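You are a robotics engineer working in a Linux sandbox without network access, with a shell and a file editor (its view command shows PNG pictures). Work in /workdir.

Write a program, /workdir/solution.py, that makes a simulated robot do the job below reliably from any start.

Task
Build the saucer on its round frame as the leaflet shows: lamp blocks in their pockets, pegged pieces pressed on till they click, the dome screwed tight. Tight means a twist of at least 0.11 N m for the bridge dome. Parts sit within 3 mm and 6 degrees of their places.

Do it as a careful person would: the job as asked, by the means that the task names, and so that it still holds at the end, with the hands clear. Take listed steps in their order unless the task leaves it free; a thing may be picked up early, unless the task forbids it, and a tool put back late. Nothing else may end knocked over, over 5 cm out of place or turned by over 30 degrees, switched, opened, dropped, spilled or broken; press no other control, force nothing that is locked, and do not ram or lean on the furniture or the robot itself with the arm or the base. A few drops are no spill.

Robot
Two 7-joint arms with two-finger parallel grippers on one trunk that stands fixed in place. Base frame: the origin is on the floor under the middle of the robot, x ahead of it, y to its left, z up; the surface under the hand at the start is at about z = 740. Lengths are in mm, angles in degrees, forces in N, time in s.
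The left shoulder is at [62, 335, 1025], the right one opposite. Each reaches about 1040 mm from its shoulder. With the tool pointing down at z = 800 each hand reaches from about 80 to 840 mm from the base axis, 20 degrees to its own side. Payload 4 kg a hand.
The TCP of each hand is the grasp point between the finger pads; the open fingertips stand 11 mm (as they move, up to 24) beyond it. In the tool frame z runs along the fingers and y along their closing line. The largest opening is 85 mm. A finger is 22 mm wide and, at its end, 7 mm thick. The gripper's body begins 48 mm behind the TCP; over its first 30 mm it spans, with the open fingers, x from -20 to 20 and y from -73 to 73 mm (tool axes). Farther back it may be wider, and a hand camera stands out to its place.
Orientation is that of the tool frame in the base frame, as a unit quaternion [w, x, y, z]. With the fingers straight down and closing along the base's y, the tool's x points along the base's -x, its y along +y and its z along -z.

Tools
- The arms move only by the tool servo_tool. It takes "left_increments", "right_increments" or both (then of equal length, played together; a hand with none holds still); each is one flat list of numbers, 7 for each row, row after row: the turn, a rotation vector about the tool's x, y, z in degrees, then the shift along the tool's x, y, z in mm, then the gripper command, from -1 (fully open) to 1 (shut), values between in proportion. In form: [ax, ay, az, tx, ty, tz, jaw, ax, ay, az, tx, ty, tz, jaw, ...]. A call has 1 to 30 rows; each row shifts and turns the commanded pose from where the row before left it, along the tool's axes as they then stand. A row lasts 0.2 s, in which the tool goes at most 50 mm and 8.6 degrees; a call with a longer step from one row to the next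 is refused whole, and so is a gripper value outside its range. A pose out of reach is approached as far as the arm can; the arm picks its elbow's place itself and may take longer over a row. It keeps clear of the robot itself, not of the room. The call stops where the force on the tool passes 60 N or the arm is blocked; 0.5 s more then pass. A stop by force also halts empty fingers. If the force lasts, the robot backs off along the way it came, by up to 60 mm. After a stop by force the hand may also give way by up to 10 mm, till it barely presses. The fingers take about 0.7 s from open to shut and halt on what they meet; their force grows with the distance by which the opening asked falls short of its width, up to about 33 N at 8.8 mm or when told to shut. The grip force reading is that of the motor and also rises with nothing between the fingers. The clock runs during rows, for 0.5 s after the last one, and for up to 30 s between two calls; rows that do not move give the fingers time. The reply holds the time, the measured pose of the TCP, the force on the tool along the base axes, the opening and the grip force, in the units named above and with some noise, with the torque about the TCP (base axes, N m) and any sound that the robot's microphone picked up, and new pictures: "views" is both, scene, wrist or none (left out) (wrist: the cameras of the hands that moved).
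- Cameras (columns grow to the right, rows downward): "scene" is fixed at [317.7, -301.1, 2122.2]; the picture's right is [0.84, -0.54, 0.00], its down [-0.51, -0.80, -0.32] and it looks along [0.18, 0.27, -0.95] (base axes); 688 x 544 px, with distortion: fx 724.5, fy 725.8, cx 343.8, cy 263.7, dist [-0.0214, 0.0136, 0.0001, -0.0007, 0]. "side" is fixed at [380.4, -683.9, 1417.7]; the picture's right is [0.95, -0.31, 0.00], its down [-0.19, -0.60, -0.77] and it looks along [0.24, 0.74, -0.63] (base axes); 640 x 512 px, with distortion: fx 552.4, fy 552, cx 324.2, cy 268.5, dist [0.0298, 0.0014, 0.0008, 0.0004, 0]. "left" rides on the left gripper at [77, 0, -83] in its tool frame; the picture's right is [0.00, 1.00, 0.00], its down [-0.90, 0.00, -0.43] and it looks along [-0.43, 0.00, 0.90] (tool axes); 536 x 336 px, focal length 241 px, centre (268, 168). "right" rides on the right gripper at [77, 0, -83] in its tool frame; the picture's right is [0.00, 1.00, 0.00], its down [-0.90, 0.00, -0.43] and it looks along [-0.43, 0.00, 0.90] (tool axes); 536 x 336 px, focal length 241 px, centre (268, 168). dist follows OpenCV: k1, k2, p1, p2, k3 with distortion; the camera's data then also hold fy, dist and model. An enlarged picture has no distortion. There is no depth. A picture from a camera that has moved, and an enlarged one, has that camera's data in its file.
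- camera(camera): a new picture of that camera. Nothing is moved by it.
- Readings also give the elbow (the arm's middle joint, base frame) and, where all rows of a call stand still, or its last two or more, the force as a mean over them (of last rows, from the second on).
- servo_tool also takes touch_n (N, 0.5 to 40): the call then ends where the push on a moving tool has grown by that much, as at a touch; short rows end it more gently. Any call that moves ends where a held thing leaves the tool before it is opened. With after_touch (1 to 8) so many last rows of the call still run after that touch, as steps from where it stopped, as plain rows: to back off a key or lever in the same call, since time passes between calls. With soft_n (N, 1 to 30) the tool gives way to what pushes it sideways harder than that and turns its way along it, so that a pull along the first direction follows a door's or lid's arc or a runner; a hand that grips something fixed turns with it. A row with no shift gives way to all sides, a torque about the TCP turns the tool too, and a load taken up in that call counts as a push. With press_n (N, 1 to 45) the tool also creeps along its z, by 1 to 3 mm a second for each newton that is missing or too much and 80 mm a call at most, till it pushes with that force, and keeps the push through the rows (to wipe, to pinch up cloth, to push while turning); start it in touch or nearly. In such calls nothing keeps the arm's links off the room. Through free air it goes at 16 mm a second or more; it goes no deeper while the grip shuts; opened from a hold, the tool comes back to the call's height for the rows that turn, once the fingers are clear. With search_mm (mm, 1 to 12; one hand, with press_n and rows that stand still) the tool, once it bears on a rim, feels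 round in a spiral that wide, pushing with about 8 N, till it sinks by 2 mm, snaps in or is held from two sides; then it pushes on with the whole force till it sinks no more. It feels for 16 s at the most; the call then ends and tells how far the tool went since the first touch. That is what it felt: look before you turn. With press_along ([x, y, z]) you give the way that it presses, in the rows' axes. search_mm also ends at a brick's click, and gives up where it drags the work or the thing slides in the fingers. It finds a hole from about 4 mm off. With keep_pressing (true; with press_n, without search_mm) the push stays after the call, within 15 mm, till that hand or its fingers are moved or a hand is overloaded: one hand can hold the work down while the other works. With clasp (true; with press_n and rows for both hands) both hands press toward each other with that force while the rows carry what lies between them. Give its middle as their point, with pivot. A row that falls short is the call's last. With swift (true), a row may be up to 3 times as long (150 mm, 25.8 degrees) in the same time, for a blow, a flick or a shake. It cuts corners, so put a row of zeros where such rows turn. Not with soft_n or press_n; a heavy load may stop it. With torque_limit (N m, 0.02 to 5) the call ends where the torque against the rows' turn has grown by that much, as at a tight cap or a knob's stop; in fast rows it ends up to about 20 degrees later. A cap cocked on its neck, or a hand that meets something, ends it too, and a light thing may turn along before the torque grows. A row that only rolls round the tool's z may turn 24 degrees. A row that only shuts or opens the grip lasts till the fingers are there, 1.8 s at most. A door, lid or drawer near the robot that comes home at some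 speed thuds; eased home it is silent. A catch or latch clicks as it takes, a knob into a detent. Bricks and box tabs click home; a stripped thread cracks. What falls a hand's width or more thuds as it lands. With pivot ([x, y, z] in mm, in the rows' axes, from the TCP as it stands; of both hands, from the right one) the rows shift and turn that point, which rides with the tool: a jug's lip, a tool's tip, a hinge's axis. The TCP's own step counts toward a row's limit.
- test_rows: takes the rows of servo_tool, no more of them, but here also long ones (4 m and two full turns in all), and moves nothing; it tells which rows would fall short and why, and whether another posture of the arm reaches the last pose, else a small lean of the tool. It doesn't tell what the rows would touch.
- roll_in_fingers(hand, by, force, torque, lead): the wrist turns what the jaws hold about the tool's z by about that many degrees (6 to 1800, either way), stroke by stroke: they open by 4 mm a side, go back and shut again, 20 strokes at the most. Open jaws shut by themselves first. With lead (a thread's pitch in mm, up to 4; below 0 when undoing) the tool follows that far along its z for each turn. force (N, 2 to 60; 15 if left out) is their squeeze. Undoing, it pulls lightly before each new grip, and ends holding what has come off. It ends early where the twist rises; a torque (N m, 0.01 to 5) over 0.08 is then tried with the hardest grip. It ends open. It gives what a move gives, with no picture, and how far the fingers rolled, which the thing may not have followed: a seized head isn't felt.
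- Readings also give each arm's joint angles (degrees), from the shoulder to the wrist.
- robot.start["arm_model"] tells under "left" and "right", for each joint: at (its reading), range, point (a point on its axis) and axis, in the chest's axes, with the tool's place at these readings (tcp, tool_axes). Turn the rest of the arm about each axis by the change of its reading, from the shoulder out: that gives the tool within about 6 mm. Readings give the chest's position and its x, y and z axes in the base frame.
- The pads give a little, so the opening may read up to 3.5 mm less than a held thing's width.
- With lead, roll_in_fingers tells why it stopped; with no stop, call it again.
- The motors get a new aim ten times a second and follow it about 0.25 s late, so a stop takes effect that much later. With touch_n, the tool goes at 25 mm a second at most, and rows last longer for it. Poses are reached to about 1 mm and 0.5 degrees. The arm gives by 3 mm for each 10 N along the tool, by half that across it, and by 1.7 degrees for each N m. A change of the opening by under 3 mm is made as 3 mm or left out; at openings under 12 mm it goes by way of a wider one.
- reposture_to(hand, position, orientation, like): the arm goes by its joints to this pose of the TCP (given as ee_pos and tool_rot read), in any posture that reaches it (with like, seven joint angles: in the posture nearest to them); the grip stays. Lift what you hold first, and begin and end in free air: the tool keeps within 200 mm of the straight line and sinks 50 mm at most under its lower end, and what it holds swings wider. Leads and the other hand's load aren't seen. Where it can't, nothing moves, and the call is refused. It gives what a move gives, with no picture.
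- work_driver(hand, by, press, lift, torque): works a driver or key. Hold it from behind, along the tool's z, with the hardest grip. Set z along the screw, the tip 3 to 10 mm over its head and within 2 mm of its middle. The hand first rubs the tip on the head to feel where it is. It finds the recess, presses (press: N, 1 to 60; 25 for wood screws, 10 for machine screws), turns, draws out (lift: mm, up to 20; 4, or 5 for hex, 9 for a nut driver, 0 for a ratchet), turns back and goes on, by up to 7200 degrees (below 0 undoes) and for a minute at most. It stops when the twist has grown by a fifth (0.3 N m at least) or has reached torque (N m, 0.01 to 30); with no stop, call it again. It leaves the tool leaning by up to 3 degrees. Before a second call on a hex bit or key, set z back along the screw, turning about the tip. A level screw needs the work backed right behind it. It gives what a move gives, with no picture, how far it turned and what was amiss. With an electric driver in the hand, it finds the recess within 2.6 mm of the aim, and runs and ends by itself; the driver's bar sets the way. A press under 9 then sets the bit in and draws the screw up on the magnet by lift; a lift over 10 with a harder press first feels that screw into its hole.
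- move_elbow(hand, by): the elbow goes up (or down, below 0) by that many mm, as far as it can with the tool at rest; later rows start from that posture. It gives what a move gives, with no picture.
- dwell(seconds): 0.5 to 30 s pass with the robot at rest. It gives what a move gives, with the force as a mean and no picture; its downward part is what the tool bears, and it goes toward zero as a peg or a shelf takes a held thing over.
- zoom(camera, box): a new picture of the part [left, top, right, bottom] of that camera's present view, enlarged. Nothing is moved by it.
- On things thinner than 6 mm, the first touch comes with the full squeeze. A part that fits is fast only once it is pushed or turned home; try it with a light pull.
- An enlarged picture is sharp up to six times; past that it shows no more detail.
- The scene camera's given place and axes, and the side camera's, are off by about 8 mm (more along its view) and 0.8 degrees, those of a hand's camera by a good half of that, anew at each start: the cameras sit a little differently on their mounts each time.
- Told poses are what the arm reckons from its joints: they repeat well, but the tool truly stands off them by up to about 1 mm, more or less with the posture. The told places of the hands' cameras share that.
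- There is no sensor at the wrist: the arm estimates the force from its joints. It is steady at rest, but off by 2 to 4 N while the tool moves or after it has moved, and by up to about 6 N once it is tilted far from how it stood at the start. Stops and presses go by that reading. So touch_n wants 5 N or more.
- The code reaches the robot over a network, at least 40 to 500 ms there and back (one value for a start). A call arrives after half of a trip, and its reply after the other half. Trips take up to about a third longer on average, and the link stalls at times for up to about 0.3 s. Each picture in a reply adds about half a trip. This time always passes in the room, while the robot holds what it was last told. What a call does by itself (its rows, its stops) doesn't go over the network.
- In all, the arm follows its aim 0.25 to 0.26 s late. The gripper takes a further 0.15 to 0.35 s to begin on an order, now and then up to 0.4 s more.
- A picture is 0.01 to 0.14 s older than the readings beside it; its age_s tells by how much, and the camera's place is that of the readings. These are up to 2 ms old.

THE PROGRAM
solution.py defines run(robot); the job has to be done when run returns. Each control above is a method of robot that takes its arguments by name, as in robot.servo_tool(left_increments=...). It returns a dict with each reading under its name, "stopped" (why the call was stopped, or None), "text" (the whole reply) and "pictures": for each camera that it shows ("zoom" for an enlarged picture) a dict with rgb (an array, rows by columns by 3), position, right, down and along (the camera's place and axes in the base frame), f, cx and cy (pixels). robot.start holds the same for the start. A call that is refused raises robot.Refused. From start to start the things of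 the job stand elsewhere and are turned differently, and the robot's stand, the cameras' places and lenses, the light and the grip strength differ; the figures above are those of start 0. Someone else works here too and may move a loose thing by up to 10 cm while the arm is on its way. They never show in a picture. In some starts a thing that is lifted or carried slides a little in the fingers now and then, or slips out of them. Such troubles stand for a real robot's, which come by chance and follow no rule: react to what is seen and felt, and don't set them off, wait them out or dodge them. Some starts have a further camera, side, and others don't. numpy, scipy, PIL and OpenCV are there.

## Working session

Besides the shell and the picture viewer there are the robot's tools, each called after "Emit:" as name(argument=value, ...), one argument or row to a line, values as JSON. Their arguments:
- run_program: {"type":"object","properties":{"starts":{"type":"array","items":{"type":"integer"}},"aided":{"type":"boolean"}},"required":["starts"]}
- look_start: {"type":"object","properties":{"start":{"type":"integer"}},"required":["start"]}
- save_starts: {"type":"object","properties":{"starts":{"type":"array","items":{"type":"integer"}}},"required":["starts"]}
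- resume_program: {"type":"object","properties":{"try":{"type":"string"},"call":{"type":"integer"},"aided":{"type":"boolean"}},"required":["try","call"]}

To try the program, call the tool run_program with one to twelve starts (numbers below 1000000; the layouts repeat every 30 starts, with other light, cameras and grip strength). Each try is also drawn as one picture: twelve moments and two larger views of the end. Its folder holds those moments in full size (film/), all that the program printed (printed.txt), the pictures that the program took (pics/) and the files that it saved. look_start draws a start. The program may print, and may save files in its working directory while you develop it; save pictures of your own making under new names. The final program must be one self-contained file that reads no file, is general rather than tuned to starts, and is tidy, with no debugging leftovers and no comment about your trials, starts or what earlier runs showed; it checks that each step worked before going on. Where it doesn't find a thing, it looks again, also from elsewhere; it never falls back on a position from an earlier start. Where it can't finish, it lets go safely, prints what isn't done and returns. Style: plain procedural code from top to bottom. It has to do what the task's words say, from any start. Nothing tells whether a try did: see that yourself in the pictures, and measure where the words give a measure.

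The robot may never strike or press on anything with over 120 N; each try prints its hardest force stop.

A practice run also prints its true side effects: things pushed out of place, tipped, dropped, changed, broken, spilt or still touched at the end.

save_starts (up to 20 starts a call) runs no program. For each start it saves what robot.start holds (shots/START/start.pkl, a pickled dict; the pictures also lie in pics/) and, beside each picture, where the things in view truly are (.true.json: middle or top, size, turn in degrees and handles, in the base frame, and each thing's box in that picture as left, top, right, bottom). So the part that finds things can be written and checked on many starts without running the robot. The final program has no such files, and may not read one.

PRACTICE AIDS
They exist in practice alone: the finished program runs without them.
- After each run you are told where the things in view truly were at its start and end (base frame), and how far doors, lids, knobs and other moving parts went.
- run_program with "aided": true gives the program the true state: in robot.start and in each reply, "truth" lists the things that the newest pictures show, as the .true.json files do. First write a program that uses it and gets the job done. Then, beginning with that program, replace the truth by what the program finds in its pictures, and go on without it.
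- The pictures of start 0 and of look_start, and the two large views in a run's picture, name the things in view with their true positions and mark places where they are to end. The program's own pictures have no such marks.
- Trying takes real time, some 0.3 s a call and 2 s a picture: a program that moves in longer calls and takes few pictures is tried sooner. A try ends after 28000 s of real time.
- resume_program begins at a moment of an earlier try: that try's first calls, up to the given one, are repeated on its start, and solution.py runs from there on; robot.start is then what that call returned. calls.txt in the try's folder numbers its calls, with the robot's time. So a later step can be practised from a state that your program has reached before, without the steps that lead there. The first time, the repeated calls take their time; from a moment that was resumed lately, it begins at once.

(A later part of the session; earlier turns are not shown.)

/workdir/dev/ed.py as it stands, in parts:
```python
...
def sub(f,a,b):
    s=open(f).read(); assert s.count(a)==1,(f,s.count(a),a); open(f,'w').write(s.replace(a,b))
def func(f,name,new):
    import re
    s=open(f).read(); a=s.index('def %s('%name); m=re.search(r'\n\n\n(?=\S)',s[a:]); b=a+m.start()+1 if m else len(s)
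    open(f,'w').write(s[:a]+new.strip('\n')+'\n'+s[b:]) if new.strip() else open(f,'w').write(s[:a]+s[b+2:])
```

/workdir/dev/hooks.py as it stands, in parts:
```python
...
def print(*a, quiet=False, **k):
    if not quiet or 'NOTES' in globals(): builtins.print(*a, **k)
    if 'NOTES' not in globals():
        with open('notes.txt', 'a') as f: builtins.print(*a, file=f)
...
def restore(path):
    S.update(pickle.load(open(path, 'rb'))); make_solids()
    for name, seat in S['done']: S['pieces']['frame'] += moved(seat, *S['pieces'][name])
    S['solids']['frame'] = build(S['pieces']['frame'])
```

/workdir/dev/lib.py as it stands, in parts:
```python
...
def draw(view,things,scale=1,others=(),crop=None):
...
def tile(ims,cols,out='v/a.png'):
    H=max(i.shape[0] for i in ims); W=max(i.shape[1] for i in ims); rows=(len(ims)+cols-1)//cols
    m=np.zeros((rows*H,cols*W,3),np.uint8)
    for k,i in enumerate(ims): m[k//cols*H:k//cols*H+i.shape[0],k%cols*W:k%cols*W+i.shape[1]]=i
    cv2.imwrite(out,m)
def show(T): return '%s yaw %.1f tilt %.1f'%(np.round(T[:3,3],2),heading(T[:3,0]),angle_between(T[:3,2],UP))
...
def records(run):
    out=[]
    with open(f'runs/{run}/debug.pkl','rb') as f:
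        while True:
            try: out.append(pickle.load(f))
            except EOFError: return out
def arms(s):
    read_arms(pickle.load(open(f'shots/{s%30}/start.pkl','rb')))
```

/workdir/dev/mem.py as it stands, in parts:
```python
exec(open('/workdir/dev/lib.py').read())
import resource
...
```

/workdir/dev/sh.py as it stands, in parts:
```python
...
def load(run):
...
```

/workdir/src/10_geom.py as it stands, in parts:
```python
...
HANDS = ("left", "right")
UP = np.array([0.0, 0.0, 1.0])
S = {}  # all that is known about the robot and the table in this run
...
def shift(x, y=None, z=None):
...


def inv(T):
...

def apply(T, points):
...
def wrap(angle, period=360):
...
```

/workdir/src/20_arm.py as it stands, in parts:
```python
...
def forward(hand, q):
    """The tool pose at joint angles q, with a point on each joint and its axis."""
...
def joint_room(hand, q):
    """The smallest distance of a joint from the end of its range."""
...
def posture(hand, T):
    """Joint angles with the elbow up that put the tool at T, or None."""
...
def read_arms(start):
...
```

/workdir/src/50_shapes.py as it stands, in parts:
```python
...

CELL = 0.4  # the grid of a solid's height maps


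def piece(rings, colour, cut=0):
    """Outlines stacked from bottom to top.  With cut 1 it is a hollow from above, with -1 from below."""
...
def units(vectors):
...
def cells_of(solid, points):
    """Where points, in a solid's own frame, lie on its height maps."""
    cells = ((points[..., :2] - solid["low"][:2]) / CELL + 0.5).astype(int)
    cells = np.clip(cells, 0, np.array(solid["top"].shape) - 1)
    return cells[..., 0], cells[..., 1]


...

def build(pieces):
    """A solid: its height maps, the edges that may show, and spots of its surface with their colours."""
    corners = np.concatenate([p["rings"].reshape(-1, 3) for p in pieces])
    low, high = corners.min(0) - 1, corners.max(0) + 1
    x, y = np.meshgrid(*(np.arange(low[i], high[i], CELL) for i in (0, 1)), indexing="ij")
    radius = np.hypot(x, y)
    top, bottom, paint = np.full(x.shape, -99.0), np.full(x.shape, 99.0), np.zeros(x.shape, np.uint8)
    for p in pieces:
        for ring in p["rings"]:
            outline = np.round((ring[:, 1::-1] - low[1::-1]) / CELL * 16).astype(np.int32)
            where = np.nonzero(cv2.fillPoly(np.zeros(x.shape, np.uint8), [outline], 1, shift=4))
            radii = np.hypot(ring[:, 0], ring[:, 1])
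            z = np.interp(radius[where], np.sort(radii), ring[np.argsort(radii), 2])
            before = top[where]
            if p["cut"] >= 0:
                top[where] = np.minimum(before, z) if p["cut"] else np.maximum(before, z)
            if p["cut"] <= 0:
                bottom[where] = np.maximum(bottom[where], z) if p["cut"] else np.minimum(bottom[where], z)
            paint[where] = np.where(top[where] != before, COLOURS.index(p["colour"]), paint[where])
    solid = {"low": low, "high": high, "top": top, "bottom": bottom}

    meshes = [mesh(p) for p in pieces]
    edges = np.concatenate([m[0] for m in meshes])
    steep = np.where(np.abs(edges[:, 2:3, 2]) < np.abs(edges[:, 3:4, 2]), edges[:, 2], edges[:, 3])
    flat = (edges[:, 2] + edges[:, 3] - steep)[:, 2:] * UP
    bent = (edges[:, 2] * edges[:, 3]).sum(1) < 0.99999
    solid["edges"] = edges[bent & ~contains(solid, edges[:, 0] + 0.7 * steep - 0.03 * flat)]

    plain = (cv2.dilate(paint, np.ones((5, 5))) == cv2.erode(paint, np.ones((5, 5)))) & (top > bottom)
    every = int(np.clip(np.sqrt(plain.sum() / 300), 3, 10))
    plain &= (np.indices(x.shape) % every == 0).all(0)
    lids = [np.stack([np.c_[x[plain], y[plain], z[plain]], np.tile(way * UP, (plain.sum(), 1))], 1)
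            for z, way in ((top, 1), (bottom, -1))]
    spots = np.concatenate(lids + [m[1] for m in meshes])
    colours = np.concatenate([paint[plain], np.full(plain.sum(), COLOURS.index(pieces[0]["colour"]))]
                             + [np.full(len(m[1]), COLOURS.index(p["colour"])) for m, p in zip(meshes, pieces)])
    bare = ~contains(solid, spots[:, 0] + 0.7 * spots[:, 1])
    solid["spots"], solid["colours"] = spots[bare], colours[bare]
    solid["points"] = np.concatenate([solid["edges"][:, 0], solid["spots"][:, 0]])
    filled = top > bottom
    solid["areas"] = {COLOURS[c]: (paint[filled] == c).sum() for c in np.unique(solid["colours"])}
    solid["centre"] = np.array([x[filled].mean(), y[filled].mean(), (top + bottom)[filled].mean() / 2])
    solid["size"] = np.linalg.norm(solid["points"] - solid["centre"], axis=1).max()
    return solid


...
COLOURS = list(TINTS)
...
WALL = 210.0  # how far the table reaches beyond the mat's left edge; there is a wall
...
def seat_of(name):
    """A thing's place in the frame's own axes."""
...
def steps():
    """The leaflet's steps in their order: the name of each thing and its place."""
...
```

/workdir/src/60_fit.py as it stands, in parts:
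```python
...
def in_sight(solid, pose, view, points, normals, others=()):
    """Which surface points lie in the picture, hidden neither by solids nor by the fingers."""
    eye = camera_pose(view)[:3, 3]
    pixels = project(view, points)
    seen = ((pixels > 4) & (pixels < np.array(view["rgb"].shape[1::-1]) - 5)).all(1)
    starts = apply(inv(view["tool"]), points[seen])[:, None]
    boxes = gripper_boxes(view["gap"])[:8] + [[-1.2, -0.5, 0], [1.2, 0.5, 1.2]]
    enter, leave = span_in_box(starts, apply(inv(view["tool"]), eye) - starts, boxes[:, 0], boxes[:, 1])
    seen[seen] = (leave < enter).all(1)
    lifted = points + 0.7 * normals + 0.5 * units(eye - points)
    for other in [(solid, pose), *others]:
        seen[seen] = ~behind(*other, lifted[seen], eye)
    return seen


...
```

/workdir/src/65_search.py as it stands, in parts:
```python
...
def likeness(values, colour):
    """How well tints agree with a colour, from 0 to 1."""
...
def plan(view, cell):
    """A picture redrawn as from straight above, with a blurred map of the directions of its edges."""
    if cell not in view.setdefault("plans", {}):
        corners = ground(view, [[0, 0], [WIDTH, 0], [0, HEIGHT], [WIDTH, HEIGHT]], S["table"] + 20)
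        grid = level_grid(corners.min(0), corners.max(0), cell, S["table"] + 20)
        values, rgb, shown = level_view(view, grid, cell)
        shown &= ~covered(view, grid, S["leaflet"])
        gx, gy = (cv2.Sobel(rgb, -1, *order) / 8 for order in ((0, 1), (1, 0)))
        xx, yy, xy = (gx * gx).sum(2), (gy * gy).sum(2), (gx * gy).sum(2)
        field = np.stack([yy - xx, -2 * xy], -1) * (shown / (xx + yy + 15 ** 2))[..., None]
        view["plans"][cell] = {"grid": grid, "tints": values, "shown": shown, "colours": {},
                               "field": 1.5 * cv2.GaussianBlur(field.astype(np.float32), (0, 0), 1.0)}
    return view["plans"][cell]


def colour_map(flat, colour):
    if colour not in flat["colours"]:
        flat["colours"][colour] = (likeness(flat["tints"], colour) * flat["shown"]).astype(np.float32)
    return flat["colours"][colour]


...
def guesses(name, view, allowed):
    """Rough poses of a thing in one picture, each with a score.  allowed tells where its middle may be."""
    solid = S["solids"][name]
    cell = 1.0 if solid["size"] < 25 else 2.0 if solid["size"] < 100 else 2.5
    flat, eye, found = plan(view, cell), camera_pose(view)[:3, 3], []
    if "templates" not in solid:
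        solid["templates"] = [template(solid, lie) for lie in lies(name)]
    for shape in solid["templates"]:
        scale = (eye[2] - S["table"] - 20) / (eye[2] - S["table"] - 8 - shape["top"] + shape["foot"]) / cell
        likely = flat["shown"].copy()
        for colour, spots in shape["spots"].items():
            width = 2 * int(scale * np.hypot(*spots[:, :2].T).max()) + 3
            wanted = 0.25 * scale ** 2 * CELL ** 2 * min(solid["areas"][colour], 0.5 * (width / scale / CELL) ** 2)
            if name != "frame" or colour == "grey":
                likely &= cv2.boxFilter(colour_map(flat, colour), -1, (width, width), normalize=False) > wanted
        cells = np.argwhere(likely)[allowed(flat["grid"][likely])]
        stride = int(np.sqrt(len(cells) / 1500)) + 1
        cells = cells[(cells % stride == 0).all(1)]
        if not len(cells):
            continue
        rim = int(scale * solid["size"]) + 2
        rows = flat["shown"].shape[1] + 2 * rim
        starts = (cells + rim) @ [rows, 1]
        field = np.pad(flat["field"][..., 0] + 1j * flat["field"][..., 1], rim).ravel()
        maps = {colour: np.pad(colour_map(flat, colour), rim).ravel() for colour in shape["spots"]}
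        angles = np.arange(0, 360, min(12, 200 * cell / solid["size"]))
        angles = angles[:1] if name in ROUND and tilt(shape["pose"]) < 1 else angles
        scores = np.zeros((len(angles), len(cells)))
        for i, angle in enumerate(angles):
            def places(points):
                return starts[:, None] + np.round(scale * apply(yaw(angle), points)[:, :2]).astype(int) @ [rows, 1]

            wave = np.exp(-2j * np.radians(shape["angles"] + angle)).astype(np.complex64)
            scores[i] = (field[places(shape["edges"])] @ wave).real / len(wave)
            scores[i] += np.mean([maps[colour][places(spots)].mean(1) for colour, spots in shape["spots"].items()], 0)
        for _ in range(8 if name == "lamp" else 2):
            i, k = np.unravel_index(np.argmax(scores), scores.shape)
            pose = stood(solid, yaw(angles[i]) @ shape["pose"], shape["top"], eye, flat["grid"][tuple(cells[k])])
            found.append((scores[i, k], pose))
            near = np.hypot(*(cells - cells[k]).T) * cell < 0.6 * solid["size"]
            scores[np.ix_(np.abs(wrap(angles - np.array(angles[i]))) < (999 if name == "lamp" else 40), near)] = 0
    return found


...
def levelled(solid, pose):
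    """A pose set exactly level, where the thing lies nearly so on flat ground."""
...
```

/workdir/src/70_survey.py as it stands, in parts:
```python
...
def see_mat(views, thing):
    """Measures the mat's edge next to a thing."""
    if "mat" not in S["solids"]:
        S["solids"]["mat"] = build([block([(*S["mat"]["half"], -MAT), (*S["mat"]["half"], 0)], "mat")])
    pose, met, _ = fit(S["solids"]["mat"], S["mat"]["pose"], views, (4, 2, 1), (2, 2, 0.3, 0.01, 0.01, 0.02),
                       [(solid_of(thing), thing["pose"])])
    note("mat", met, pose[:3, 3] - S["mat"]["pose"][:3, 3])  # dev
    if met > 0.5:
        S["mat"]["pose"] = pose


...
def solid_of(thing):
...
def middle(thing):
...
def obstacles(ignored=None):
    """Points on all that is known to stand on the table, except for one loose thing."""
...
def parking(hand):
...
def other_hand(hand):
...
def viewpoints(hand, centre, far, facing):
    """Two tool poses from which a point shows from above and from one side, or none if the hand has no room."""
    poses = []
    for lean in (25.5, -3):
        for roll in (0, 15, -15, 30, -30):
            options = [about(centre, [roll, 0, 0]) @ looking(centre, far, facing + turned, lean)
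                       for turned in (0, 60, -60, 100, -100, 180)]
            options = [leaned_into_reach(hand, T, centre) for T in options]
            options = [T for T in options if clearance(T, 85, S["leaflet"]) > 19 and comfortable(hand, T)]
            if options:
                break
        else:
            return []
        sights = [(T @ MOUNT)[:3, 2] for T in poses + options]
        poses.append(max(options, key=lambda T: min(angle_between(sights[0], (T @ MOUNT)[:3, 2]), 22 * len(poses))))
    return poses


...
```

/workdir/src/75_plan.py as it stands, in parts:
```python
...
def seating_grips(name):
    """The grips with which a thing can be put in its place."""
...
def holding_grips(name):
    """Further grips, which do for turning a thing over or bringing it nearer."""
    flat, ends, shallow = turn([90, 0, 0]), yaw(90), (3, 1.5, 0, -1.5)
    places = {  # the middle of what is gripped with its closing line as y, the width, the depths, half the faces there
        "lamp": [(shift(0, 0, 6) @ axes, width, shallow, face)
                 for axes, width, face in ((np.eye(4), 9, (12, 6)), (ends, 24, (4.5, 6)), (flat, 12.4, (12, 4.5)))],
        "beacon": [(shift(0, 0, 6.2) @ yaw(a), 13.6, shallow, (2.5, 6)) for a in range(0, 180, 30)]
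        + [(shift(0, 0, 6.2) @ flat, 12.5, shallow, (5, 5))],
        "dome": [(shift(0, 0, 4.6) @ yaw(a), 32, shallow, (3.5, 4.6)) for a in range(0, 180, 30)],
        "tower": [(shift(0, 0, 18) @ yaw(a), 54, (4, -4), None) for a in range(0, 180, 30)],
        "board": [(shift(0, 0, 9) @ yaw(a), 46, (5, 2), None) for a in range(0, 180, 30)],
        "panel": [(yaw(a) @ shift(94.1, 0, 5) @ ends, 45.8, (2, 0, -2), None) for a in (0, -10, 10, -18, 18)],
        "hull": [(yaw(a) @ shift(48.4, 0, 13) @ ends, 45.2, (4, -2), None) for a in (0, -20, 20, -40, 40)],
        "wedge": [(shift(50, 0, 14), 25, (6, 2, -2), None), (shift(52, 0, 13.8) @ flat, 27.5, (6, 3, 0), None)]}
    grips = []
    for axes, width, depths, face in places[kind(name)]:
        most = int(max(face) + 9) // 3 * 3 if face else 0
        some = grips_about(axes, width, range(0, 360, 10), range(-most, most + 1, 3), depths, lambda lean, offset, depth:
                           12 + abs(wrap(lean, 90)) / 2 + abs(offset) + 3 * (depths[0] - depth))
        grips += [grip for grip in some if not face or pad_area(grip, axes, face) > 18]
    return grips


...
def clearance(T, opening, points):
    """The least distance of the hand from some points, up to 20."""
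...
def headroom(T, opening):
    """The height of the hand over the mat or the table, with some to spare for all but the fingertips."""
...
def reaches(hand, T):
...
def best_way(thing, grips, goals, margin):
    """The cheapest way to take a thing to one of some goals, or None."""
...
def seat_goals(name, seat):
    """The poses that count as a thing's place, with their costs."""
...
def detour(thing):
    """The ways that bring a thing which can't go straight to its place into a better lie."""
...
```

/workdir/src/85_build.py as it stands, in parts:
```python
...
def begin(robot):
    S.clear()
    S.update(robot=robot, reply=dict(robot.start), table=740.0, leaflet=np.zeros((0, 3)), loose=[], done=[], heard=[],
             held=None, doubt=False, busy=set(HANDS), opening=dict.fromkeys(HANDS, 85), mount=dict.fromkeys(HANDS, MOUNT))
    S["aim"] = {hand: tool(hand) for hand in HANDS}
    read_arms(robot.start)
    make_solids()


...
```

```bash
cd /workdir && ls runs/021_start14 | head -40; grep -n -A12 '^11 ' runs/021_start14/notes.txt | cut -c1-200 | head -40; cat dev/lib.py | head -70; cat dev/t7.py
```

```text
calls.txt
cp00.pkl
cp01.pkl
cp02.pkl
cp03.pkl
cp04.pkl
cp05.pkl
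cp06.pkl
cp07.pkl
cp08.pkl
cp09.pkl
cp10.pkl
cp11.pkl
debug.pkl
elbows.txt
film
film.png
notes.txt
pics
printed.txt
solution.py
state.pkl
282:11 orange panel t 878.4 cpu 93
283-    inspect orange panel left 0.89 [0.89, 0.89, 0.4, 0.37] [774.3, 199.64, 747.44] 0.13
284-    mat 0.83 [0.72, 0.0, -0.05]
285-    sits 325.68 -16.18 75.21
286-orange panel: no way to grip it was found
287-    inspect orange panel left 0.86 [0.86, 0.86, 0.34, 0.33] [774.13, 199.79, 746.8] 0.87
288-    mat 0.83 [-0.08, 0.0, -0.15]
289-    sits 325.82 -16.85 75.36
290-orange panel: no way to grip it was found
291-    inspect orange panel left 0.89 [0.89, 0.89, 0.36, 0.35] [774.42, 199.55, 747.62] 0.2
292-    mat 0.85 [0.15, -0.0, 0.03]
293-    sits 325.68 -16.01 75.23
294-orange panel: no way to grip it was found
import pickle,sys,glob,time,json,os
os.chdir('/workdir')
exec(compile(''.join(open(f).read() for f in sorted(glob.glob('src/*.py'))),'solution_dev','exec'))
np.set_printoptions(precision=2,suppress=True,linewidth=160)
S['mount']={h:MOUNT for h in HANDS}
S['table']=740.0
def old_view(f,hand='right',gap=85):
    p=pickle.load(open(f,'rb'))
    p=p[0] if isinstance(p,(tuple,list)) else p
    told=shift(p['position']); told[:3,:3]=Rotation.from_matrix(np.stack([p['right'],p['down'],p['along']],1)).as_matrix()
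    return dict(hand=hand,tool=told@inv(MOUNT),gap=gap,f=p['f'],rgb=p['rgb'],centre=np.array([p['cx'],p['cy']])-.5)
def draw(view,things,scale=1,others=(),crop=None):
    im=cv2.resize(view['rgb'][:,:,::-1],None,fx=scale,fy=scale,interpolation=cv2.INTER_CUBIC).copy()
    al=[]
    for solid,pose in things:
        e=visible_edges(solid,pose,view,others,most=5000)
        for (u,v),c in zip(project(view,apply(pose,e[0])),e[2]):
            al.append((u*scale,v*scale))
            cv2.circle(im,(int(((u+.5)*scale-.5)*16),int(((v+.5)*scale-.5)*16)),12,(255,0,255) if c>.6 else (255,255,0),-1,cv2.LINE_AA,4)
    if crop and al:
        c=((np.min(al,0)+np.max(al,0))/2).astype(int); im=cv2.getRectSubPix(im,crop,(float(c[0]),float(c[1])))
    return im
def tile(ims,cols,out='v/a.png'):
    H=max(i.shape[0] for i in ims); W=max(i.shape[1] for i in ims); rows=(len(ims)+cols-1)//cols
    m=np.zeros((rows*H,cols*W,3),np.uint8)
    for k,i in enumerate(ims): m[k//cols*H:k//cols*H+i.shape[0],k%cols*W:k%cols*W+i.shape[1]]=i
    cv2.imwrite(out,m)
def show(T): return '%s yaw %.1f tilt %.1f'%(np.round(T[:3,3],2),heading(T[:3,0]),angle_between(T[:3,2],UP))
SURV=(18,20,22,23,26,4,5,21,28,29,15,11)
def truth(s): return json.load(open(f'shots/{s%30}/pics/000_scene.true.json'))['things']
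def tname(n):
    w=n.split()
    return w[0]+' panel' if 'panel' in n else w[0]+' hull' if 'hull' in n else 'lamp' if 'lamp' in n else 'tower' if 'tower' in n else n
def tpose(t):
    n=tname(t['name']); a=90+PANELS[n.split()[0]] if 'panel' in n else 90+HULLS[n.split()[0]] if 'hull' in n else 0
    p=apply(yaw(a),S['solids'][n]['points']); c=(p.min(0)+p.max(0))/2
    return shift(t['centre'])@yaw(t['yaw'])@shift(-c)@yaw(a)
def best_views(V,p,k=3,margin=30):
    out=[]
    for v in V:
        uv=project(v,p)
        if (uv>margin).all() and (uv<np.array([536,336])-margin).all(): out.append((np.hypot(*(camera_pose(v)[:2,3]-p[:2])),v))
    return [v for d,v in sorted(out,key=lambda x:x[0])[:k]]
NOTES=1
exec(open('dev/hooks.py').read())
def keep(*a): pass
S.update({"failed grips":[]},done=[],loose=[],leaflet=np.zeros((0,3)),busy=set())
def records(run):
    out=[]
    with open(f'runs/{run}/debug.pkl','rb') as f:
        while True:
            try: out.append(pickle.load(f))
            except EOFError: return out
def arms(s):
    read_arms(pickle.load(open(f'shots/{s%30}/start.pkl','rb')))
exec(open('/workdir/dev/lib.py').read())
# offline find_parts on recorded surveys; inspect replaced by an oracle
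def inspect(thing):
    sc=refined(thing['name'],thing['pose'],V)[0]
    ok=any(np.linalg.norm(middle(thing)[:2]-p[:2])<20 for n,p in KNOWN if n==thing['name'])
    if not ok or sc<.6: INS.append((thing['name'],ok,float(round(sc,2)),middle(thing).round().tolist()))
    return ok
note=lambda *a: None
EXTRA={18:[('lamp',(319,-70,752)),('wedge',(447,-490,760))],24:[('board',(517,-415,754))],22:[('purple hull',(811,-366,754)),('beacon',(805,-290,746))]}
for run in sys.argv[1:]:
    restore(f'runs/{run}/cp00.pkl'); old=S['loose']; INS=[]; s=int(run.split('start')[1])
    KNOWN=[(t['name'],middle(t)) for t in old if not on_frame(middle(t))]+[(n,np.array(p)) for n,p in EXTRA.get(s,[])]+[(tname(t['name']),np.array(t['centre'])) for t in truth(s)]
    V=records(run)[0][1]; t=time.process_time()
    find_leaflet(V); find_parts(V)
    print(run,len(old),len(S['loose']),round(time.process_time()-t),INS,[n for n in KIT if missing(n)])
    for th in S['loose']:
        d=min([np.linalg.norm(middle(th)[:2]-p[:2]) for n,p in KNOWN if n==th['name']]+[999])
        if d>8: print('   new',th['name'],middle(th).round(),round(tilt(th['pose'])))
```

```bash
cd /workdir && cat > dev/t8.py <<'E'
exec(open('/workdir/dev/lib.py').read())
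arms(14); restore('runs/021_start14/cp11.pkl')
th=[t for t in S['loose'] if t['name']=='orange panel'][0]
print(show(th['pose']),middle(th)); print([(t['name'],middle(t).round().tolist()) for t in S['loose']])
print('mat',show(S['mat']['pose']),S['mat']['half']); print('leaflet foot',S['leaflet'][S['leaflet'][:,2]<741][[0,-1]])
pts=obstacles(th)
for g in seating_grips('orange panel'):
    T=th['pose']@g['pose']
    if g['cost']>12: continue
    o=g['width']+6
    print(round(g['cost'],1),show(T),'head',headroom(T,o).round(1),headroom(T,g['width']).round(1),'clr',round(clearance(T,o,pts),1),'leaf',round(clearance(T,o,S['leaflet']),1),[bool(reaches(h,T)) for h in HANDS])
R=[r for r in records('021_start14') if r[0]=='inspect' and r[1]=='orange panel'][-1]
S['mount']=R[-1]['mount']
tile([draw(v,[(solid_of(th),R[3][0][1])],1.4) for v in R[2]],2)
E
OMP_NUM_THREADS=1 python3 dev/t8.py
```

```text
[865.   215.09 736.56] yaw -170.2 tilt 3.2 [774.16 199.26 747.5 ]
[('orange panel', [774.0, 199.0, 748.0]), ('green panel', [621.0, 407.0, 756.0]), ('teal hull', [591.0, -205.0, 765.0]), ('purple hull', [692.0, -206.0, 765.0]), ('white hull', [483.0, -189.0, 764.0]), ('tower', [631.0, -386.0, 778.0]), ('dome', [757.0, -326.0, 753.0]), ('beacon', [810.0, -137.0, 747.0]), ('wedge', [484.0, -334.0, 774.0])]
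mat [587.6    9.44 749.96] yaw 0.0 tilt 0.0 [159.5 419.5]
leaflet foot [[ 853.92 -209.96  739.61]
 [ 858.04  222.02  739.61]]
10.0 [774.4  195.07 766.39] yaw -80.8 tilt 168.4 head -4.0 -5.2 clr 0.0 leaf 20.0 [False, False]
10.0 [774.4  195.07 766.39] yaw 99.2 tilt 168.4 head -4.0 -5.2 clr 0.0 leaf 20.0 [False, False]
5.0 [774.05 196.94 765.9 ] yaw -80.5 tilt 173.2 head -3.9 -5.0 clr 0.0 leaf 20.0 [False, False]
5.0 [774.05 196.94 765.9 ] yaw 99.5 tilt 173.2 head -3.9 -5.0 clr 0.0 leaf 20.0 [False, False]
0.0 [773.69 198.82 765.24] yaw -80.3 tilt 176.8 head -3.7 -4.9 clr 0.0 leaf 20.0 [False, False]
0.0 [773.69 198.82 765.24] yaw 99.7 tilt 176.8 head -3.7 -4.9 clr 0.0 leaf 20.0 [False, False]
5.0 [773.41 200.69 765.98] yaw -80.0 tilt 175.2 head -3.8 -4.6 clr 0.0 leaf 20.0 [False, False]
5.0 [773.41 200.69 765.98] yaw 100.0 tilt 175.2 head -3.8 -4.6 clr 0.0 leaf 20.0 [False, False]
10.0 [773.12 202.55 766.55] yaw -79.7 tilt 170.7 head -4.0 -4.8 clr 0.0 leaf 20.0 [True, False]
10.0 [773.12 202.55 766.55] yaw 100.3 tilt 170.7 head -4.0 -4.8 clr 0.0 leaf 20.0 [True, False]
8.5 [772.57 208.33 766.11] yaw -87.5 tilt 173.4 head -3.9 -4.7 clr 0.9 leaf 20.0 [False, False]
8.5 [772.57 208.33 766.11] yaw 92.5 tilt 173.4 head -3.9 -4.7 clr 0.9 leaf 20.0 [False, False]
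3.5 [772.44 210.24 765.44] yaw -87.3 tilt 176.8 head -3.7 -4.5 clr 0.9 leaf 20.0 [False, False]
3.5 [772.44 210.24 765.44] yaw 92.7 tilt 176.8 head -3.7 -4.5 clr 0.9 leaf 20.0 [False, False]
8.5 [772.39 212.14 766.17] yaw -87.0 tilt 174.8 head -3.6 -4.4 clr 0.9 leaf 20.0 [False, False]
8.5 [772.39 212.14 766.17] yaw 93.0 tilt 174.8 head -3.6 -4.4 clr 0.9 leaf 20.0 [False, False]
8.5 [776.91 185.81 765.62] yaw -73.5 tilt 172.9 head -4.3 -3.0 clr 0.0 leaf 20.0 [False, False]
8.5 [776.91 185.81 765.62] yaw 106.5 tilt 172.9 head -4.3 -3.0 clr 0.0 leaf 20.0 [False, False]
3.5 [776.32 187.64 764.97] yaw -73.3 tilt 176.8 head -4.1 -4.7 clr 0.0 leaf 20.0 [False, False]
3.5 [776.32 187.64 764.97] yaw 106.7 tilt 176.8 head -4.1 -4.7 clr 0.0 leaf 20.0 [False, False]
8.5 [775.81 189.46 765.72] yaw -73.0 tilt 175.5 head -3.7 -4.9 clr 0.0 leaf 20.0 [False, False]
8.5 [775.81 189.46 765.72] yaw 107.0 tilt 175.5 head -3.7 -4.9 clr 0.0 leaf 20.0 [False, False]
12.0 [772.49 219.82 766.25] yaw -94.5 tilt 173.7 head -3.7 -4.5 clr 0.5 leaf 20.0 [False, False]
12.0 [772.49 219.82 766.25] yaw 85.5 tilt 173.7 head -3.7 -4.5 clr 0.5 leaf 20.0 [False, False]
7.0 [772.59 221.73 765.56] yaw -94.2 tilt 176.8 head -3.5 -4.3 clr 0.4 leaf 20.0 [False, False]
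7.0 [772.59 221.73 765.56] yaw 85.8 tilt 176.8 head -3.5 -4.3 clr 0.4 leaf 20.0 [False, False]
12.0 [772.77 223.62 766.28] yaw -94.0 tilt 174.4 head -3.5 -4.3 clr 0.4 leaf 20.0 [False, False]
12.0 [772.77 223.62 766.28] yaw 86.0 tilt 174.4 head -3.5 -4.3 clr 0.4 leaf 20.0 [False, False]
12.0 [781.1  175.11 765.27] yaw -66.5 tilt 172.7 head -2.2 -3.3 clr 0.0 leaf 20.0 [False, False]
12.0 [781.1  175.11 765.27] yaw 113.5 tilt 172.7 head -2.2 -3.3 clr 0.0 leaf 20.0 [False, False]
7.0 [780.29 176.87 764.63] yaw -66.3 tilt 176.8 head -3.9 -5.1 clr 0.0 leaf 20.0 [False, False]
7.0 [780.29 176.87 764.63] yaw 113.7 tilt 176.8 head -3.9 -5.1 clr 0.0 leaf 20.0 [False, False]
12.0 [779.56 178.6  765.39] yaw -66.0 tilt 175.9 head -4.1 -5.3 clr 0.0 leaf 20.0 [False, False]
12.0 [779.56 178.6  765.39] yaw 114.0 tilt 175.9 head -4.1 -5.3 clr 0.0 leaf 20.0 [False, False]
```

View /workdir/v/a.png

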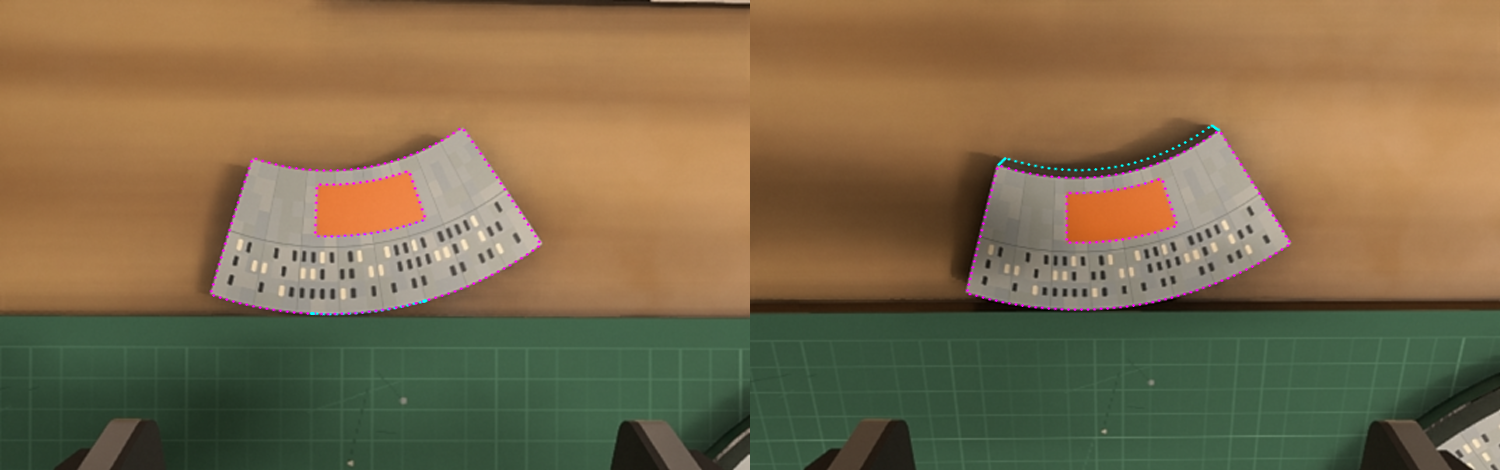

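```bash
cd /workdir && grep -n 'found' runs/021_start14/notes.txt | head -30; python3 - <<'E'
import json
for t in json.load(open('shots/14/pics/000_scene.true.json'))['things']: print(t['name'],t['centre'],t['yaw'])
E
cat dev/only.py dev/x_screw.py dev/ed.py
```

```text
4:    found yellow panel 0.89 [460.24, 435.59, 751.4] 10.3
5:    found blue panel 0.93 [762.18, 361.75, 752.19] 6.41
6:    found red panel 0.93 [585.98, 221.24, 759.2] 0.7
7:    found orange panel 0.79 [774.24, 199.13, 747.63] 3.15
8:    found green panel 0.93 [621.67, 407.43, 756.32] 1.27
9:    found teal hull 0.92 [591.16, -205.31, 764.46] 0.18
10:    found purple hull 0.96 [691.91, -205.62, 764.88] 0.62
11:    found black panel 0.97 [441.08, 243.35, 756.75] 3.98
12:    found white hull 0.93 [482.28, -189.08, 763.65] 1.53
13:    found tower 0.89 [631.33, -386.59, 776.96] 0.55
14:    found board 0.88 [551.96, -366.36, 758.8] 0.61
15:    found dome 0.71 [756.95, -326.63, 753.95] 30.5
16:    found beacon 0.79 [810.17, -136.7, 746.96] 3.02
17:    found wedge 0.92 [483.75, -333.52, 773.48] 3.28
20:    found lamp 0.96 [433.0, 330.16, 756.55] 0.87
22:    found lamp 0.96 [490.82, 338.16, 756.87] 0.0
25:    found lamp 0.84 [429.92, 56.6, 756.22] 0.71
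28:    found lamp 0.79 [417.45, -15.45, 746.68] 0.0
31:    found lamp 0.71 [411.56, -43.75, 745.3] 90.0
33:    found lamp 0.49 [468.85, 41.2, 757.15] 0.0
231:    found red panel 0.93 [643.46, 226.86, 756.74] 0.66
232:    found orange panel 0.79 [774.16, 199.26, 747.5] 3.18
233:    found green panel 0.93 [621.46, 407.12, 756.46] 1.28
234:    found teal hull 0.9 [591.4, -205.32, 764.74] 0.16
235:    found purple hull 0.96 [691.81, -205.52, 764.79] 0.64
236:    found black panel 0.96 [441.12, 243.11, 756.36] 4.35
237:    found white hull 0.93 [482.83, -189.24, 763.9] 2.8
238:    found tower 0.9 [631.0, -386.18, 778.07] 0.27
241:    found dome 0.7 [756.63, -326.08, 752.65] 27.76
242:    found beacon 0.8 [810.16, -136.51, 746.69] 2.58
window lamp block [491.0, 339.0, 756.0] 141.0
window lamp block [433.0, 331.0, 756.0] -168.0
window lamp block [469.0, 42.0, 756.0] 140.0
window lamp block [430.0, 57.0, 756.0] 63.0
window lamp block [411.0, -43.0, 744.0] -131.0
window lamp block [417.0, -14.0, 746.0] 67.0
bridge tower [630.0, -386.0, 768.0] 176.0
red hatch deck panel [588.0, 224.0, 757.0] -126.0
yellow hatch deck panel [456.0, 432.0, 757.0] -142.0
blue hatch deck panel [756.0, 361.0, 756.0] 40.0
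green hatch deck panel [615.0, 407.0, 757.0] 163.0
orange hatch deck panel [778.0, 203.0, 748.0] -165.0
black hatch deck panel [439.0, 242.0, 757.0] -117.0
purple band hull piece [687.0, -205.0, 764.0] -155.0
white band hull piece [483.0, -189.0, 764.0] -98.0
teal band hull piece [587.0, -205.0, 764.0] -22.0

all_steps=steps
def steps():
    a=all_steps(); first=[x for n in FIRST for x in a if x[0]==n]
    return first+[x for x in a if x[0] not in FIRST]
def run(robot):
    begin(robot); survey()
    for name, seat in steps():
        if name not in FIRST: break
        checkpoint(name)
        if not install(name, seat): break
    for hand in HANDS: park(hand)
    print("done", [name for name, _ in S["done"]])

FIRST=['tower','dome']
def screw(thing, low):
    hand = thing["hand"]; solid=solid_of(thing); seat=seat_of('dome')
    pose=tool(hand)@thing['held']
    def look():
        nonlocal pose
        view = picture_of(hand, apply(pose, solid["points"]), 35)
        p, met, _ = fit(solid, pose, [view], (2, 1, 0.5), (.3, .3, 3, 1, 1, 1), [(S["solids"]["frame"], S["frame"])])
        pose=p
        keep('screw',view,p)
        note('dome', met, off_seat('dome',seat,p))
    look()
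    def roll(**k):
        r = call("roll_in_fingers", hand=hand, **k)
        note("roll", k, [l for l in r["text"].splitlines() if not l.startswith(("left", "right", "chest"))], tool(hand)[:3, 3] - low[:3, 3], gap(hand), force(hand), r[hand + "_wrist_torque"])
        look()
        return r
    for _ in range(8):
        if roll(by=320, force=20, torque=0.15, lead=1.0)['stopped']: break
    S["aim"][hand] = tool(hand)
    move(hand,[low],step=2,rest=2)
    for t in (.15,.2,.25,.3,.4,.5,.7,1.0):
        roll(by=90, force=20, torque=t, lead=1.0)
    S["aim"][hand] = tool(hand)
import os; os.chdir('/workdir')
def sub(f,a,b):
    s=open(f).read(); assert s.count(a)==1,(f,s.count(a),a); open(f,'w').write(s.replace(a,b))
def func(f,name,new):
    import re
    s=open(f).read(); a=s.index('def %s('%name); m=re.search(r'\n\n\n(?=\S)',s[a:]); b=a+m.start()+1 if m else len(s)
    open(f,'w').write(s[:a]+new.strip('\n')+'\n'+s[b:]) if new.strip() else open(f,'w').write(s[:a]+s[b+2:])
```

```bash
cd /workdir && cat dev/presses.py; grep -n -B3 -A2 'press' runs/021_start24/notes.txt | grep -E 'align|touch|press|end' | cut -c1-330 | tail -48
```

```text
import sys,glob,re,collections
stat=collections.defaultdict(list)
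for pat in sys.argv[1:]:
  for f in sorted(glob.glob(f'/workdir/runs/{pat}*/printed.txt')+glob.glob(f'/workdir/runs/{pat}*/notes.txt')):
    name=None; al=None; hand=None
    for l in open(f):
        m=re.match(r'\d+ (.*) t \d',l)
        if m: name=m.group(1)
        l=l.strip()
        if l.startswith('align'): al=l
        if l.startswith('touch'): t=l
        if l.startswith('press') and name and name not in ('lamp','tower','dome'):
            stat[name].append(('snap' in l,f.split('/')[-2],al,t[:70],re.sub(r"the | tool went since the first touch",'',l)[:90]))
for n,v in stat.items():
    print(n,sum(x[0] for x in v),len(v))
    for x in v:
        if not x[0]: print('    ',*x[1:])
336-    align 0.25 18.03 0.3
337-    touch True [0.35, -0.04, 6.95] [-1.3, -0.8, 1.0] [] 1009.6
338:    press ['the right tool went since the first touch: [0.6, -0.9, -2.4]'] [-3.8, -1.8, 7.0] 45.2 1026.9
339-    end [1.15, -1.04, 3.35]
347-    align 0.56 18.05 0.15
348-    touch True [0.14, -0.06, 5.45] [-1.2, -0.3, 1.5] [] 1039.8
349:    press ['the right tool went since the first touch: [-0.2, -0.2, -5.1]', 'heard: snap'] [0.9, 0.1, 0.3] 45.2 1046.1
350-    end [0.04, -0.16, -0.45]
367-    align 0.11 17.71 0.32
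368-    touch True [0.27, 0.4, 5.32] [-0.5, 0.1, 2.2] [] 1083.2
369:    press ['the right tool went since the first touch: [-2.2, -0.7, -1.2]'] [0.2, -0.3, 0.3] 45.2 1090.5
370-    end [-1.93, -0.2, 3.72]
375-    align 0.62 18.43 0.24
376-    touch True [-0.51, 0.66, 14.03] [-0.4, 0.6, 0.0] [] 1099.0
377:    press ['the right tool went since the first touch: [0.3, -0.1, 0.2]'] [11.2, 4.2, 7.1] 45.2 1116.7
378-    end [-0.41, 0.46, 5.63]
383-    align 0.65 18.01 0.75
384-    touch True [0.35, 1.02, 4.5] [-0.3, -0.1, 0.4] [] 1127.8
385:    press ['the right tool went since the first touch: [-0.2, -0.4, 0.1]'] [1.4, 4.4, 6.8] 45.2 1145.1
386-    end [0.35, -0.78, 4.5]
402-    align 0.44 17.9 0.24
403-    touch True [0.59, 0.56, 4.7] [-1.4, 0.1, 2.6] [] 1192.7
404:    press ['the right tool went since the first touch: [-0.1, -0.2, -0.1]'] [-0.6, 5.7, 7.4] 45.2 1210.1
405-    end [0.39, -0.34, 4.4]
413-    align 0.2 18.24 0.63
414-    touch True [0.03, 0.74, 4.82] [-0.2, 0.2, 1.2] [] 1223.2
415:    press ['the right tool went since the first touch: [-0.1, -0.1, -0.2]'] [-0.7, -0.3, 8.3] 45.2 1240.6
416-    end [0.03, 0.74, 4.42]
424-    align 0.21 18.41 0.2
425-    touch True [0.43, 0.4, 4.42] [-0.9, 0.0, 1.9] [] 1253.7
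426:    press ['the right tool went since the first touch: [-0.2, -0.4, 0.0]'] [1.6, 6.0, 5.4] 45.2 1271.0
427-    end [-0.17, -1.3, 4.22]
443-    align 0.64 18.64 0.33
444-    touch True [0.32, 0.71, 4.84] [1.0, -0.3, 0.9] [] 1317.1
445:    press ['the right tool went since the first touch: [0.0, -1.1, -5.4]', 'heard: snap'] [1.3, 0.0, -0.1] 45.2 1330.6
446-    end [0.12, -0.29, -0.36]
463-    align 0.98 18.2 0.23
464-    touch True [0.19, -0.34, 5.2] [-1.7, 0.4, 0.9] [] 1370.5
465:    press ['the right tool went since the first touch: [-0.1, 0.3, -5.1]', 'heard: snap'] [0.7, -0.4, 0.8] 45.2 1374.1
466-    end [0.29, 0.06, -0.5]
483-    align 0.14 32.33 0.52
484-    touch True [-0.41, 0.05, 6.81] [-0.5, -0.4, 0.8] [] 1420.8
485:    press ['the right tool went since the first touch: [0.2, 0.2, -6.4]', 'heard: snap'] [-1.4, -0.1, 1.5] 26.1 1428.5
486-    end [-0.01, 0.25, -0.09]
544-    align 0.22 11.94 0.37
545-    touch True [-0.22, 0.35, 4.54] [-0.2, -0.2, 0.4] [] 1685.4
546:    press ['the right tool went since the first touch: [-0.2, 0.1, -4.9]', 'heard: snap'] [-1.5, -0.2, 1.3] 13.3 1693.5
547-    end [-0.22, 0.85, -0.36]
```

```bash
cd /workdir && cat > /tmp/e1.py <<'E'
exec(open('/workdir/dev/ed.py').read())
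# --- memory: coarser grid for very large solids, lean plans
sub('src/50_shapes.py','''CELL = 0.4  # the grid of a solid's height maps


''','''
''')
sub('src/50_shapes.py','''    cells = ((points[..., :2] - solid["low"][:2]) / CELL + 0.5).astype(int)''','''    cells = ((points[..., :2] - solid["low"][:2]) / solid["cell"] + 0.5).astype(int)''')
sub('src/50_shapes.py','''def build(pieces):
    """A solid: its height maps, the edges that may show, and spots of its surface with their colours."""''','''def build(pieces, cell=0.4):
    """A solid: its height maps on a grid, the edges that may show, and spots of its surface with their colours."""''')
sub('src/50_shapes.py','np.arange(low[i], high[i], CELL)','np.arange(low[i], high[i], cell)')
sub('src/50_shapes.py','low[1::-1]) / CELL * 16','low[1::-1]) / cell * 16')
sub('src/50_shapes.py','low, high = corners.min(0) - 1, corners.max(0) + 1','low, high = corners.min(0) - 2.5 * cell, corners.max(0) + 2.5 * cell')
sub('src/50_shapes.py','solid = {"low": low, "high": high, "top": top, "bottom": bottom}','solid = {"low": low, "high": high, "cell": cell, "top": top, "bottom": bottom}')
sub('src/50_shapes.py','edges[:, 0] + 0.7 * steep - 0.03 * flat','edges[:, 0] + 1.75 * cell * steep - 0.03 * flat')
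sub('src/50_shapes.py','spots[:, 0] + 0.7 * spots[:, 1])','spots[:, 0] + 1.75 * cell * spots[:, 1])')
sub('src/50_shapes.py','{COLOURS[c]: (paint[filled] == c).sum() for c','{COLOURS[c]: (paint[filled] == c).sum() * cell ** 2 for c')
sub('src/60_fit.py','lifted = points + 0.7 * normals + 0.5 * units(eye - points)','lifted = points + 1.75 * solid["cell"] * normals + 0.5 * units(eye - points)')
sub('src/70_survey.py','''(*S["mat"]["half"], 0)], "mat")])
    pose''','''(*S["mat"]["half"], 0)], "mat")], cell=1.2)
    pose''')
sub('src/65_search.py','''        view["plans"][cell] = {"grid": grid, "tints": values, "shown": shown, "colours": {},
                               "field": 1.5 * cv2.GaussianBlur(field.astype(np.float32), (0, 0), 1.0)}''','''        view["plans"][cell] = {"corner": grid[0, 0].copy(), "tints": values, "shown": shown,
                               "field": 1.5 * cv2.GaussianBlur(field.astype(np.float32), (0, 0), 1.0)}''')
func('src/65_search.py','colour_map','')
sub('src/65_search.py','''    for shape in solid["templates"]:
''','''    colours = {colour: (likeness(flat["tints"], colour) * flat["shown"]).astype(np.float32)
               for colour in {colour for shape in solid["templates"] for colour in shape["spots"]}}
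    grid = flat["corner"] + np.pad(cell * np.indices(flat["shown"].shape).transpose(1, 2, 0), [(0, 0), (0, 0), (0, 1)])
    for shape in solid["templates"]:
''')
sub('src/65_search.py','wanted = 0.25 * scale ** 2 * CELL ** 2 * min(solid["areas"][colour], 0.5 * (width / scale / CELL) ** 2)','wanted = 0.25 * min(solid["areas"][colour] * scale ** 2, 0.5 * width ** 2)')
sub('src/65_search.py','cv2.boxFilter(colour_map(flat, colour), -1','cv2.boxFilter(colours[colour], -1')
sub('src/65_search.py','allowed(flat["grid"][likely])','allowed(grid[likely])')
sub('src/65_search.py','np.pad(colour_map(flat, colour), rim)','np.pad(colours[colour], rim)')
sub('src/65_search.py','eye, flat["grid"][tuple(cells[k])])','eye, grid[tuple(cells[k])])')
# --- end grips for panels
sub('src/75_plan.py','''(2, 0, -2), None) for a in (0, -10, 10, -18, 18)],''','''(2, 0, -2), None) for a in (0, -10, 10, -18, 18)]
        + [(shift(59, 0, 7), 74, (5, 3), None)],''')
sub('src/75_plan.py','''12 + abs(wrap(lean, 90)) / 2 + abs(offset) + 3 * (depths[0] - depth))''','''max(12, width - 44) + abs(wrap(lean, 90)) / 2 + abs(offset) + 3 * (depths[0] - depth))''')
# --- keep off the other arm
func('src/75_plan.py','comfortable','''
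def arm_line(hand, q):
    """Points along the middle of an arm, from its foot to its hand."""
    T, points, _ = forward(hand, q)
    corners = np.array([points[1] * [1, 1, 0] + S["table"] * UP, *points[[1, 3, 5]], apply(T, [0, 0, -50])])
    return np.concatenate([np.linspace(a, b, 8) for a, b in zip(corners, corners[1:])])


def comfortable(hand, T):
    """Whether the arm can hold the tool at T with its joints clear of their ends, off the wall and the parked arm."""
    q = posture(hand, T)
    if q is None or joint_room(hand, q) < 6:
        return False
    points = np.concatenate([arm_line(hand, q)[16:], apply(T, [[60, 0, -130]])])
    return (apply(inv(S["mat"]["pose"]), points)[:, 1].max() < S["mat"]["half"][1] + WALL - 80
            and np.linalg.norm(points[:, None] - S["parked"][other_hand(hand)], axis=2).min() > 175)
''')
sub('src/85_build.py','''    read_arms(robot.start)
''','''    read_arms(robot.start)
    S["parked"] = {hand: arm_line(hand, posture(hand, parking(hand))) for hand in HANDS}
''')
sub('dev/lib.py','''    read_arms(pickle.load(open(f'shots/{s%30}/start.pkl','rb')))''','''    read_arms(pickle.load(open(f'shots/{s%30}/start.pkl','rb')))
    S["parked"] = {hand: arm_line(hand, posture(hand, parking(hand))) for hand in HANDS}''')
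E
python3 /tmp/e1.py && grep -n 'CELL' src/*.py; cat dev/mem.py; cat > dev/t9.py <<'E'
exec(open('/workdir/dev/lib.py').read())
for s in range(30):
    try: arms(s); print(s,S['parked']['left'][[0,8,16,24,31]].round().tolist(), S['arms']['right']['shoulder'].round()) if s in (0,14,17,25) else None
    except Exception as e: print(s,'ERR',e)
def plan_for(th,seat):
    name=th['name']; t=time.process_time()
    way=best_way(th,seating_grips(name),seat_goals(name,seat),0.7)
    try: ways=[way] if way else detour(th)
    except Failed as e: print(name,middle(th).round(),e); return
    for w in ways:
        T=th['pose']@w['pose']
        print(name,middle(th).round(),'direct' if way else 'detour',w['hand'],w['width'],w['opening'],round(w['cost'],1),show(T),'->',show(w['goal']),round(time.process_time()-t,1))
arms(14); restore('runs/021_start14/cp11.pkl'); S['failed grips']=[]
th=[t for t in S['loose'] if t['name']=='orange panel'][0]
print(th['pose'].round(2))
th['pose']=levelled(solid_of(th),th['pose']); th['pose']=shift(0,0,0)@th['pose']
R=[r for r in records('021_start14') if r[0]=='inspect' and r[1]=='orange panel']
for r in R[:4]:
    th['pose']=levelled(solid_of(th),r[3][0][1]); plan_for(th,seat_of('orange panel'))
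arms(17); restore('runs/021_start17/cp05.pkl'); S['failed grips']=[]
for th in S['loose']:
    if th['name']=='lamp': plan_for(th,steps()[5][1])
E
OMP_NUM_THREADS=1 python3 dev/t9.py
```

```text
exec(open('/workdir/dev/lib.py').read())
import resource
note=lambda *a: None
rss('imports')
run='021_start19'
restore(f'runs/{run}/cp00.pkl'); rss('solids')
with open(f'runs/{run}/debug.pkl','rb') as f: V=pickle.load(f)[1]
def inspect(thing):
    if 'mat' not in S['solids']: see_mat(V[:2],thing); rss('mat solid')
    return True
find_mat(V); rss('mat'); fr=S['frame']; del S['frame']; find_frame(V); S['frame']=fr; rss('frame')
for v in V: v.pop('plans',None)
find_leaflet(V); rss('leaflet'); find_parts(V); rss('parts')
def size(x): return x.nbytes if isinstance(x,np.ndarray) else sum(map(size,x.values())) if isinstance(x,dict) else sum(map(size,x)) if isinstance(x,(list,tuple)) else 0
print({k:sum(size(v.get(k)) for v in V)>>20 for k in ('rgb','levels','plans')}, {k:size(s)>>20 for k,s in S['solids'].items()})
print({c:{k:sum(size(v['plans'][c][k]) for v in V)>>20 for k in V[0]['plans'][c]} for c in V[0]['plans']}, [v['plans'][1.0]['shown'].shape for v in V])
0 [[55.0, 332.0, 740.0], [55.0, 332.0, 1025.0], [63.0, 365.0, 1444.0], [340.0, 400.0, 1300.0], [340.0, 400.0, 1040.0]] [  61. -335. 1025.]
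14 [[55.0, 332.0, 740.0], [55.0, 332.0, 1025.0], [63.0, 366.0, 1444.0], [340.0, 400.0, 1300.0], [340.0, 400.0, 1040.0]] [  61. -335. 1025.]
17 [[55.0, 332.0, 740.0], [55.0, 332.0, 1025.0], [63.0, 366.0, 1444.0], [340.0, 400.0, 1300.0], [340.0, 400.0, 1040.0]] [  57. -335. 1025.]
25 [[55.0, 332.0, 740.0], [55.0, 332.0, 1025.0], [63.0, 365.0, 1444.0], [340.0, 400.0, 1300.0], [340.0, 400.0, 1040.0]] [  57. -334. 1025.]
[[ -0.98   0.17   0.05 865.  ]
 [ -0.17  -0.99  -0.01 215.09]
 [  0.05  -0.02   1.   736.56]
 [  0.     0.     0.     1.  ]]
orange panel [774. 200. 747.] detour left 74 85 41.0 [805.45 204.47 760.32] yaw 8.8 tilt 170.0 -> [515.51 290.02 749.96] yaw -90.0 tilt 0.0 0.1
orange panel [774. 200. 747.] detour left 74 85 41.0 [805.29 204.56 759.67] yaw 8.7 tilt 170.0 -> [515.51 290.02 749.96] yaw -90.0 tilt 0.0 0.0
orange panel [774. 200. 748.] detour left 74 85 41.0 [805.58 204.38 760.49] yaw 8.8 tilt 170.0 -> [515.51 290.02 749.96] yaw -90.0 tilt 0.0 0.1
orange panel [774. 200. 747.] detour left 74 85 41.0 [805.61 204.4  760.27] yaw 8.7 tilt 170.0 -> [515.51 290.02 749.96] yaw -90.0 tilt 0.0 0.1
lamp [ 270. -273.  752.] direct left 9 25 30 [ 263.96 -268.8   779.83] yaw 15.4 tilt 167.5 -> [385.89 -85.43 752.4 ] yaw 118.2 tilt 0.0 0.4
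```

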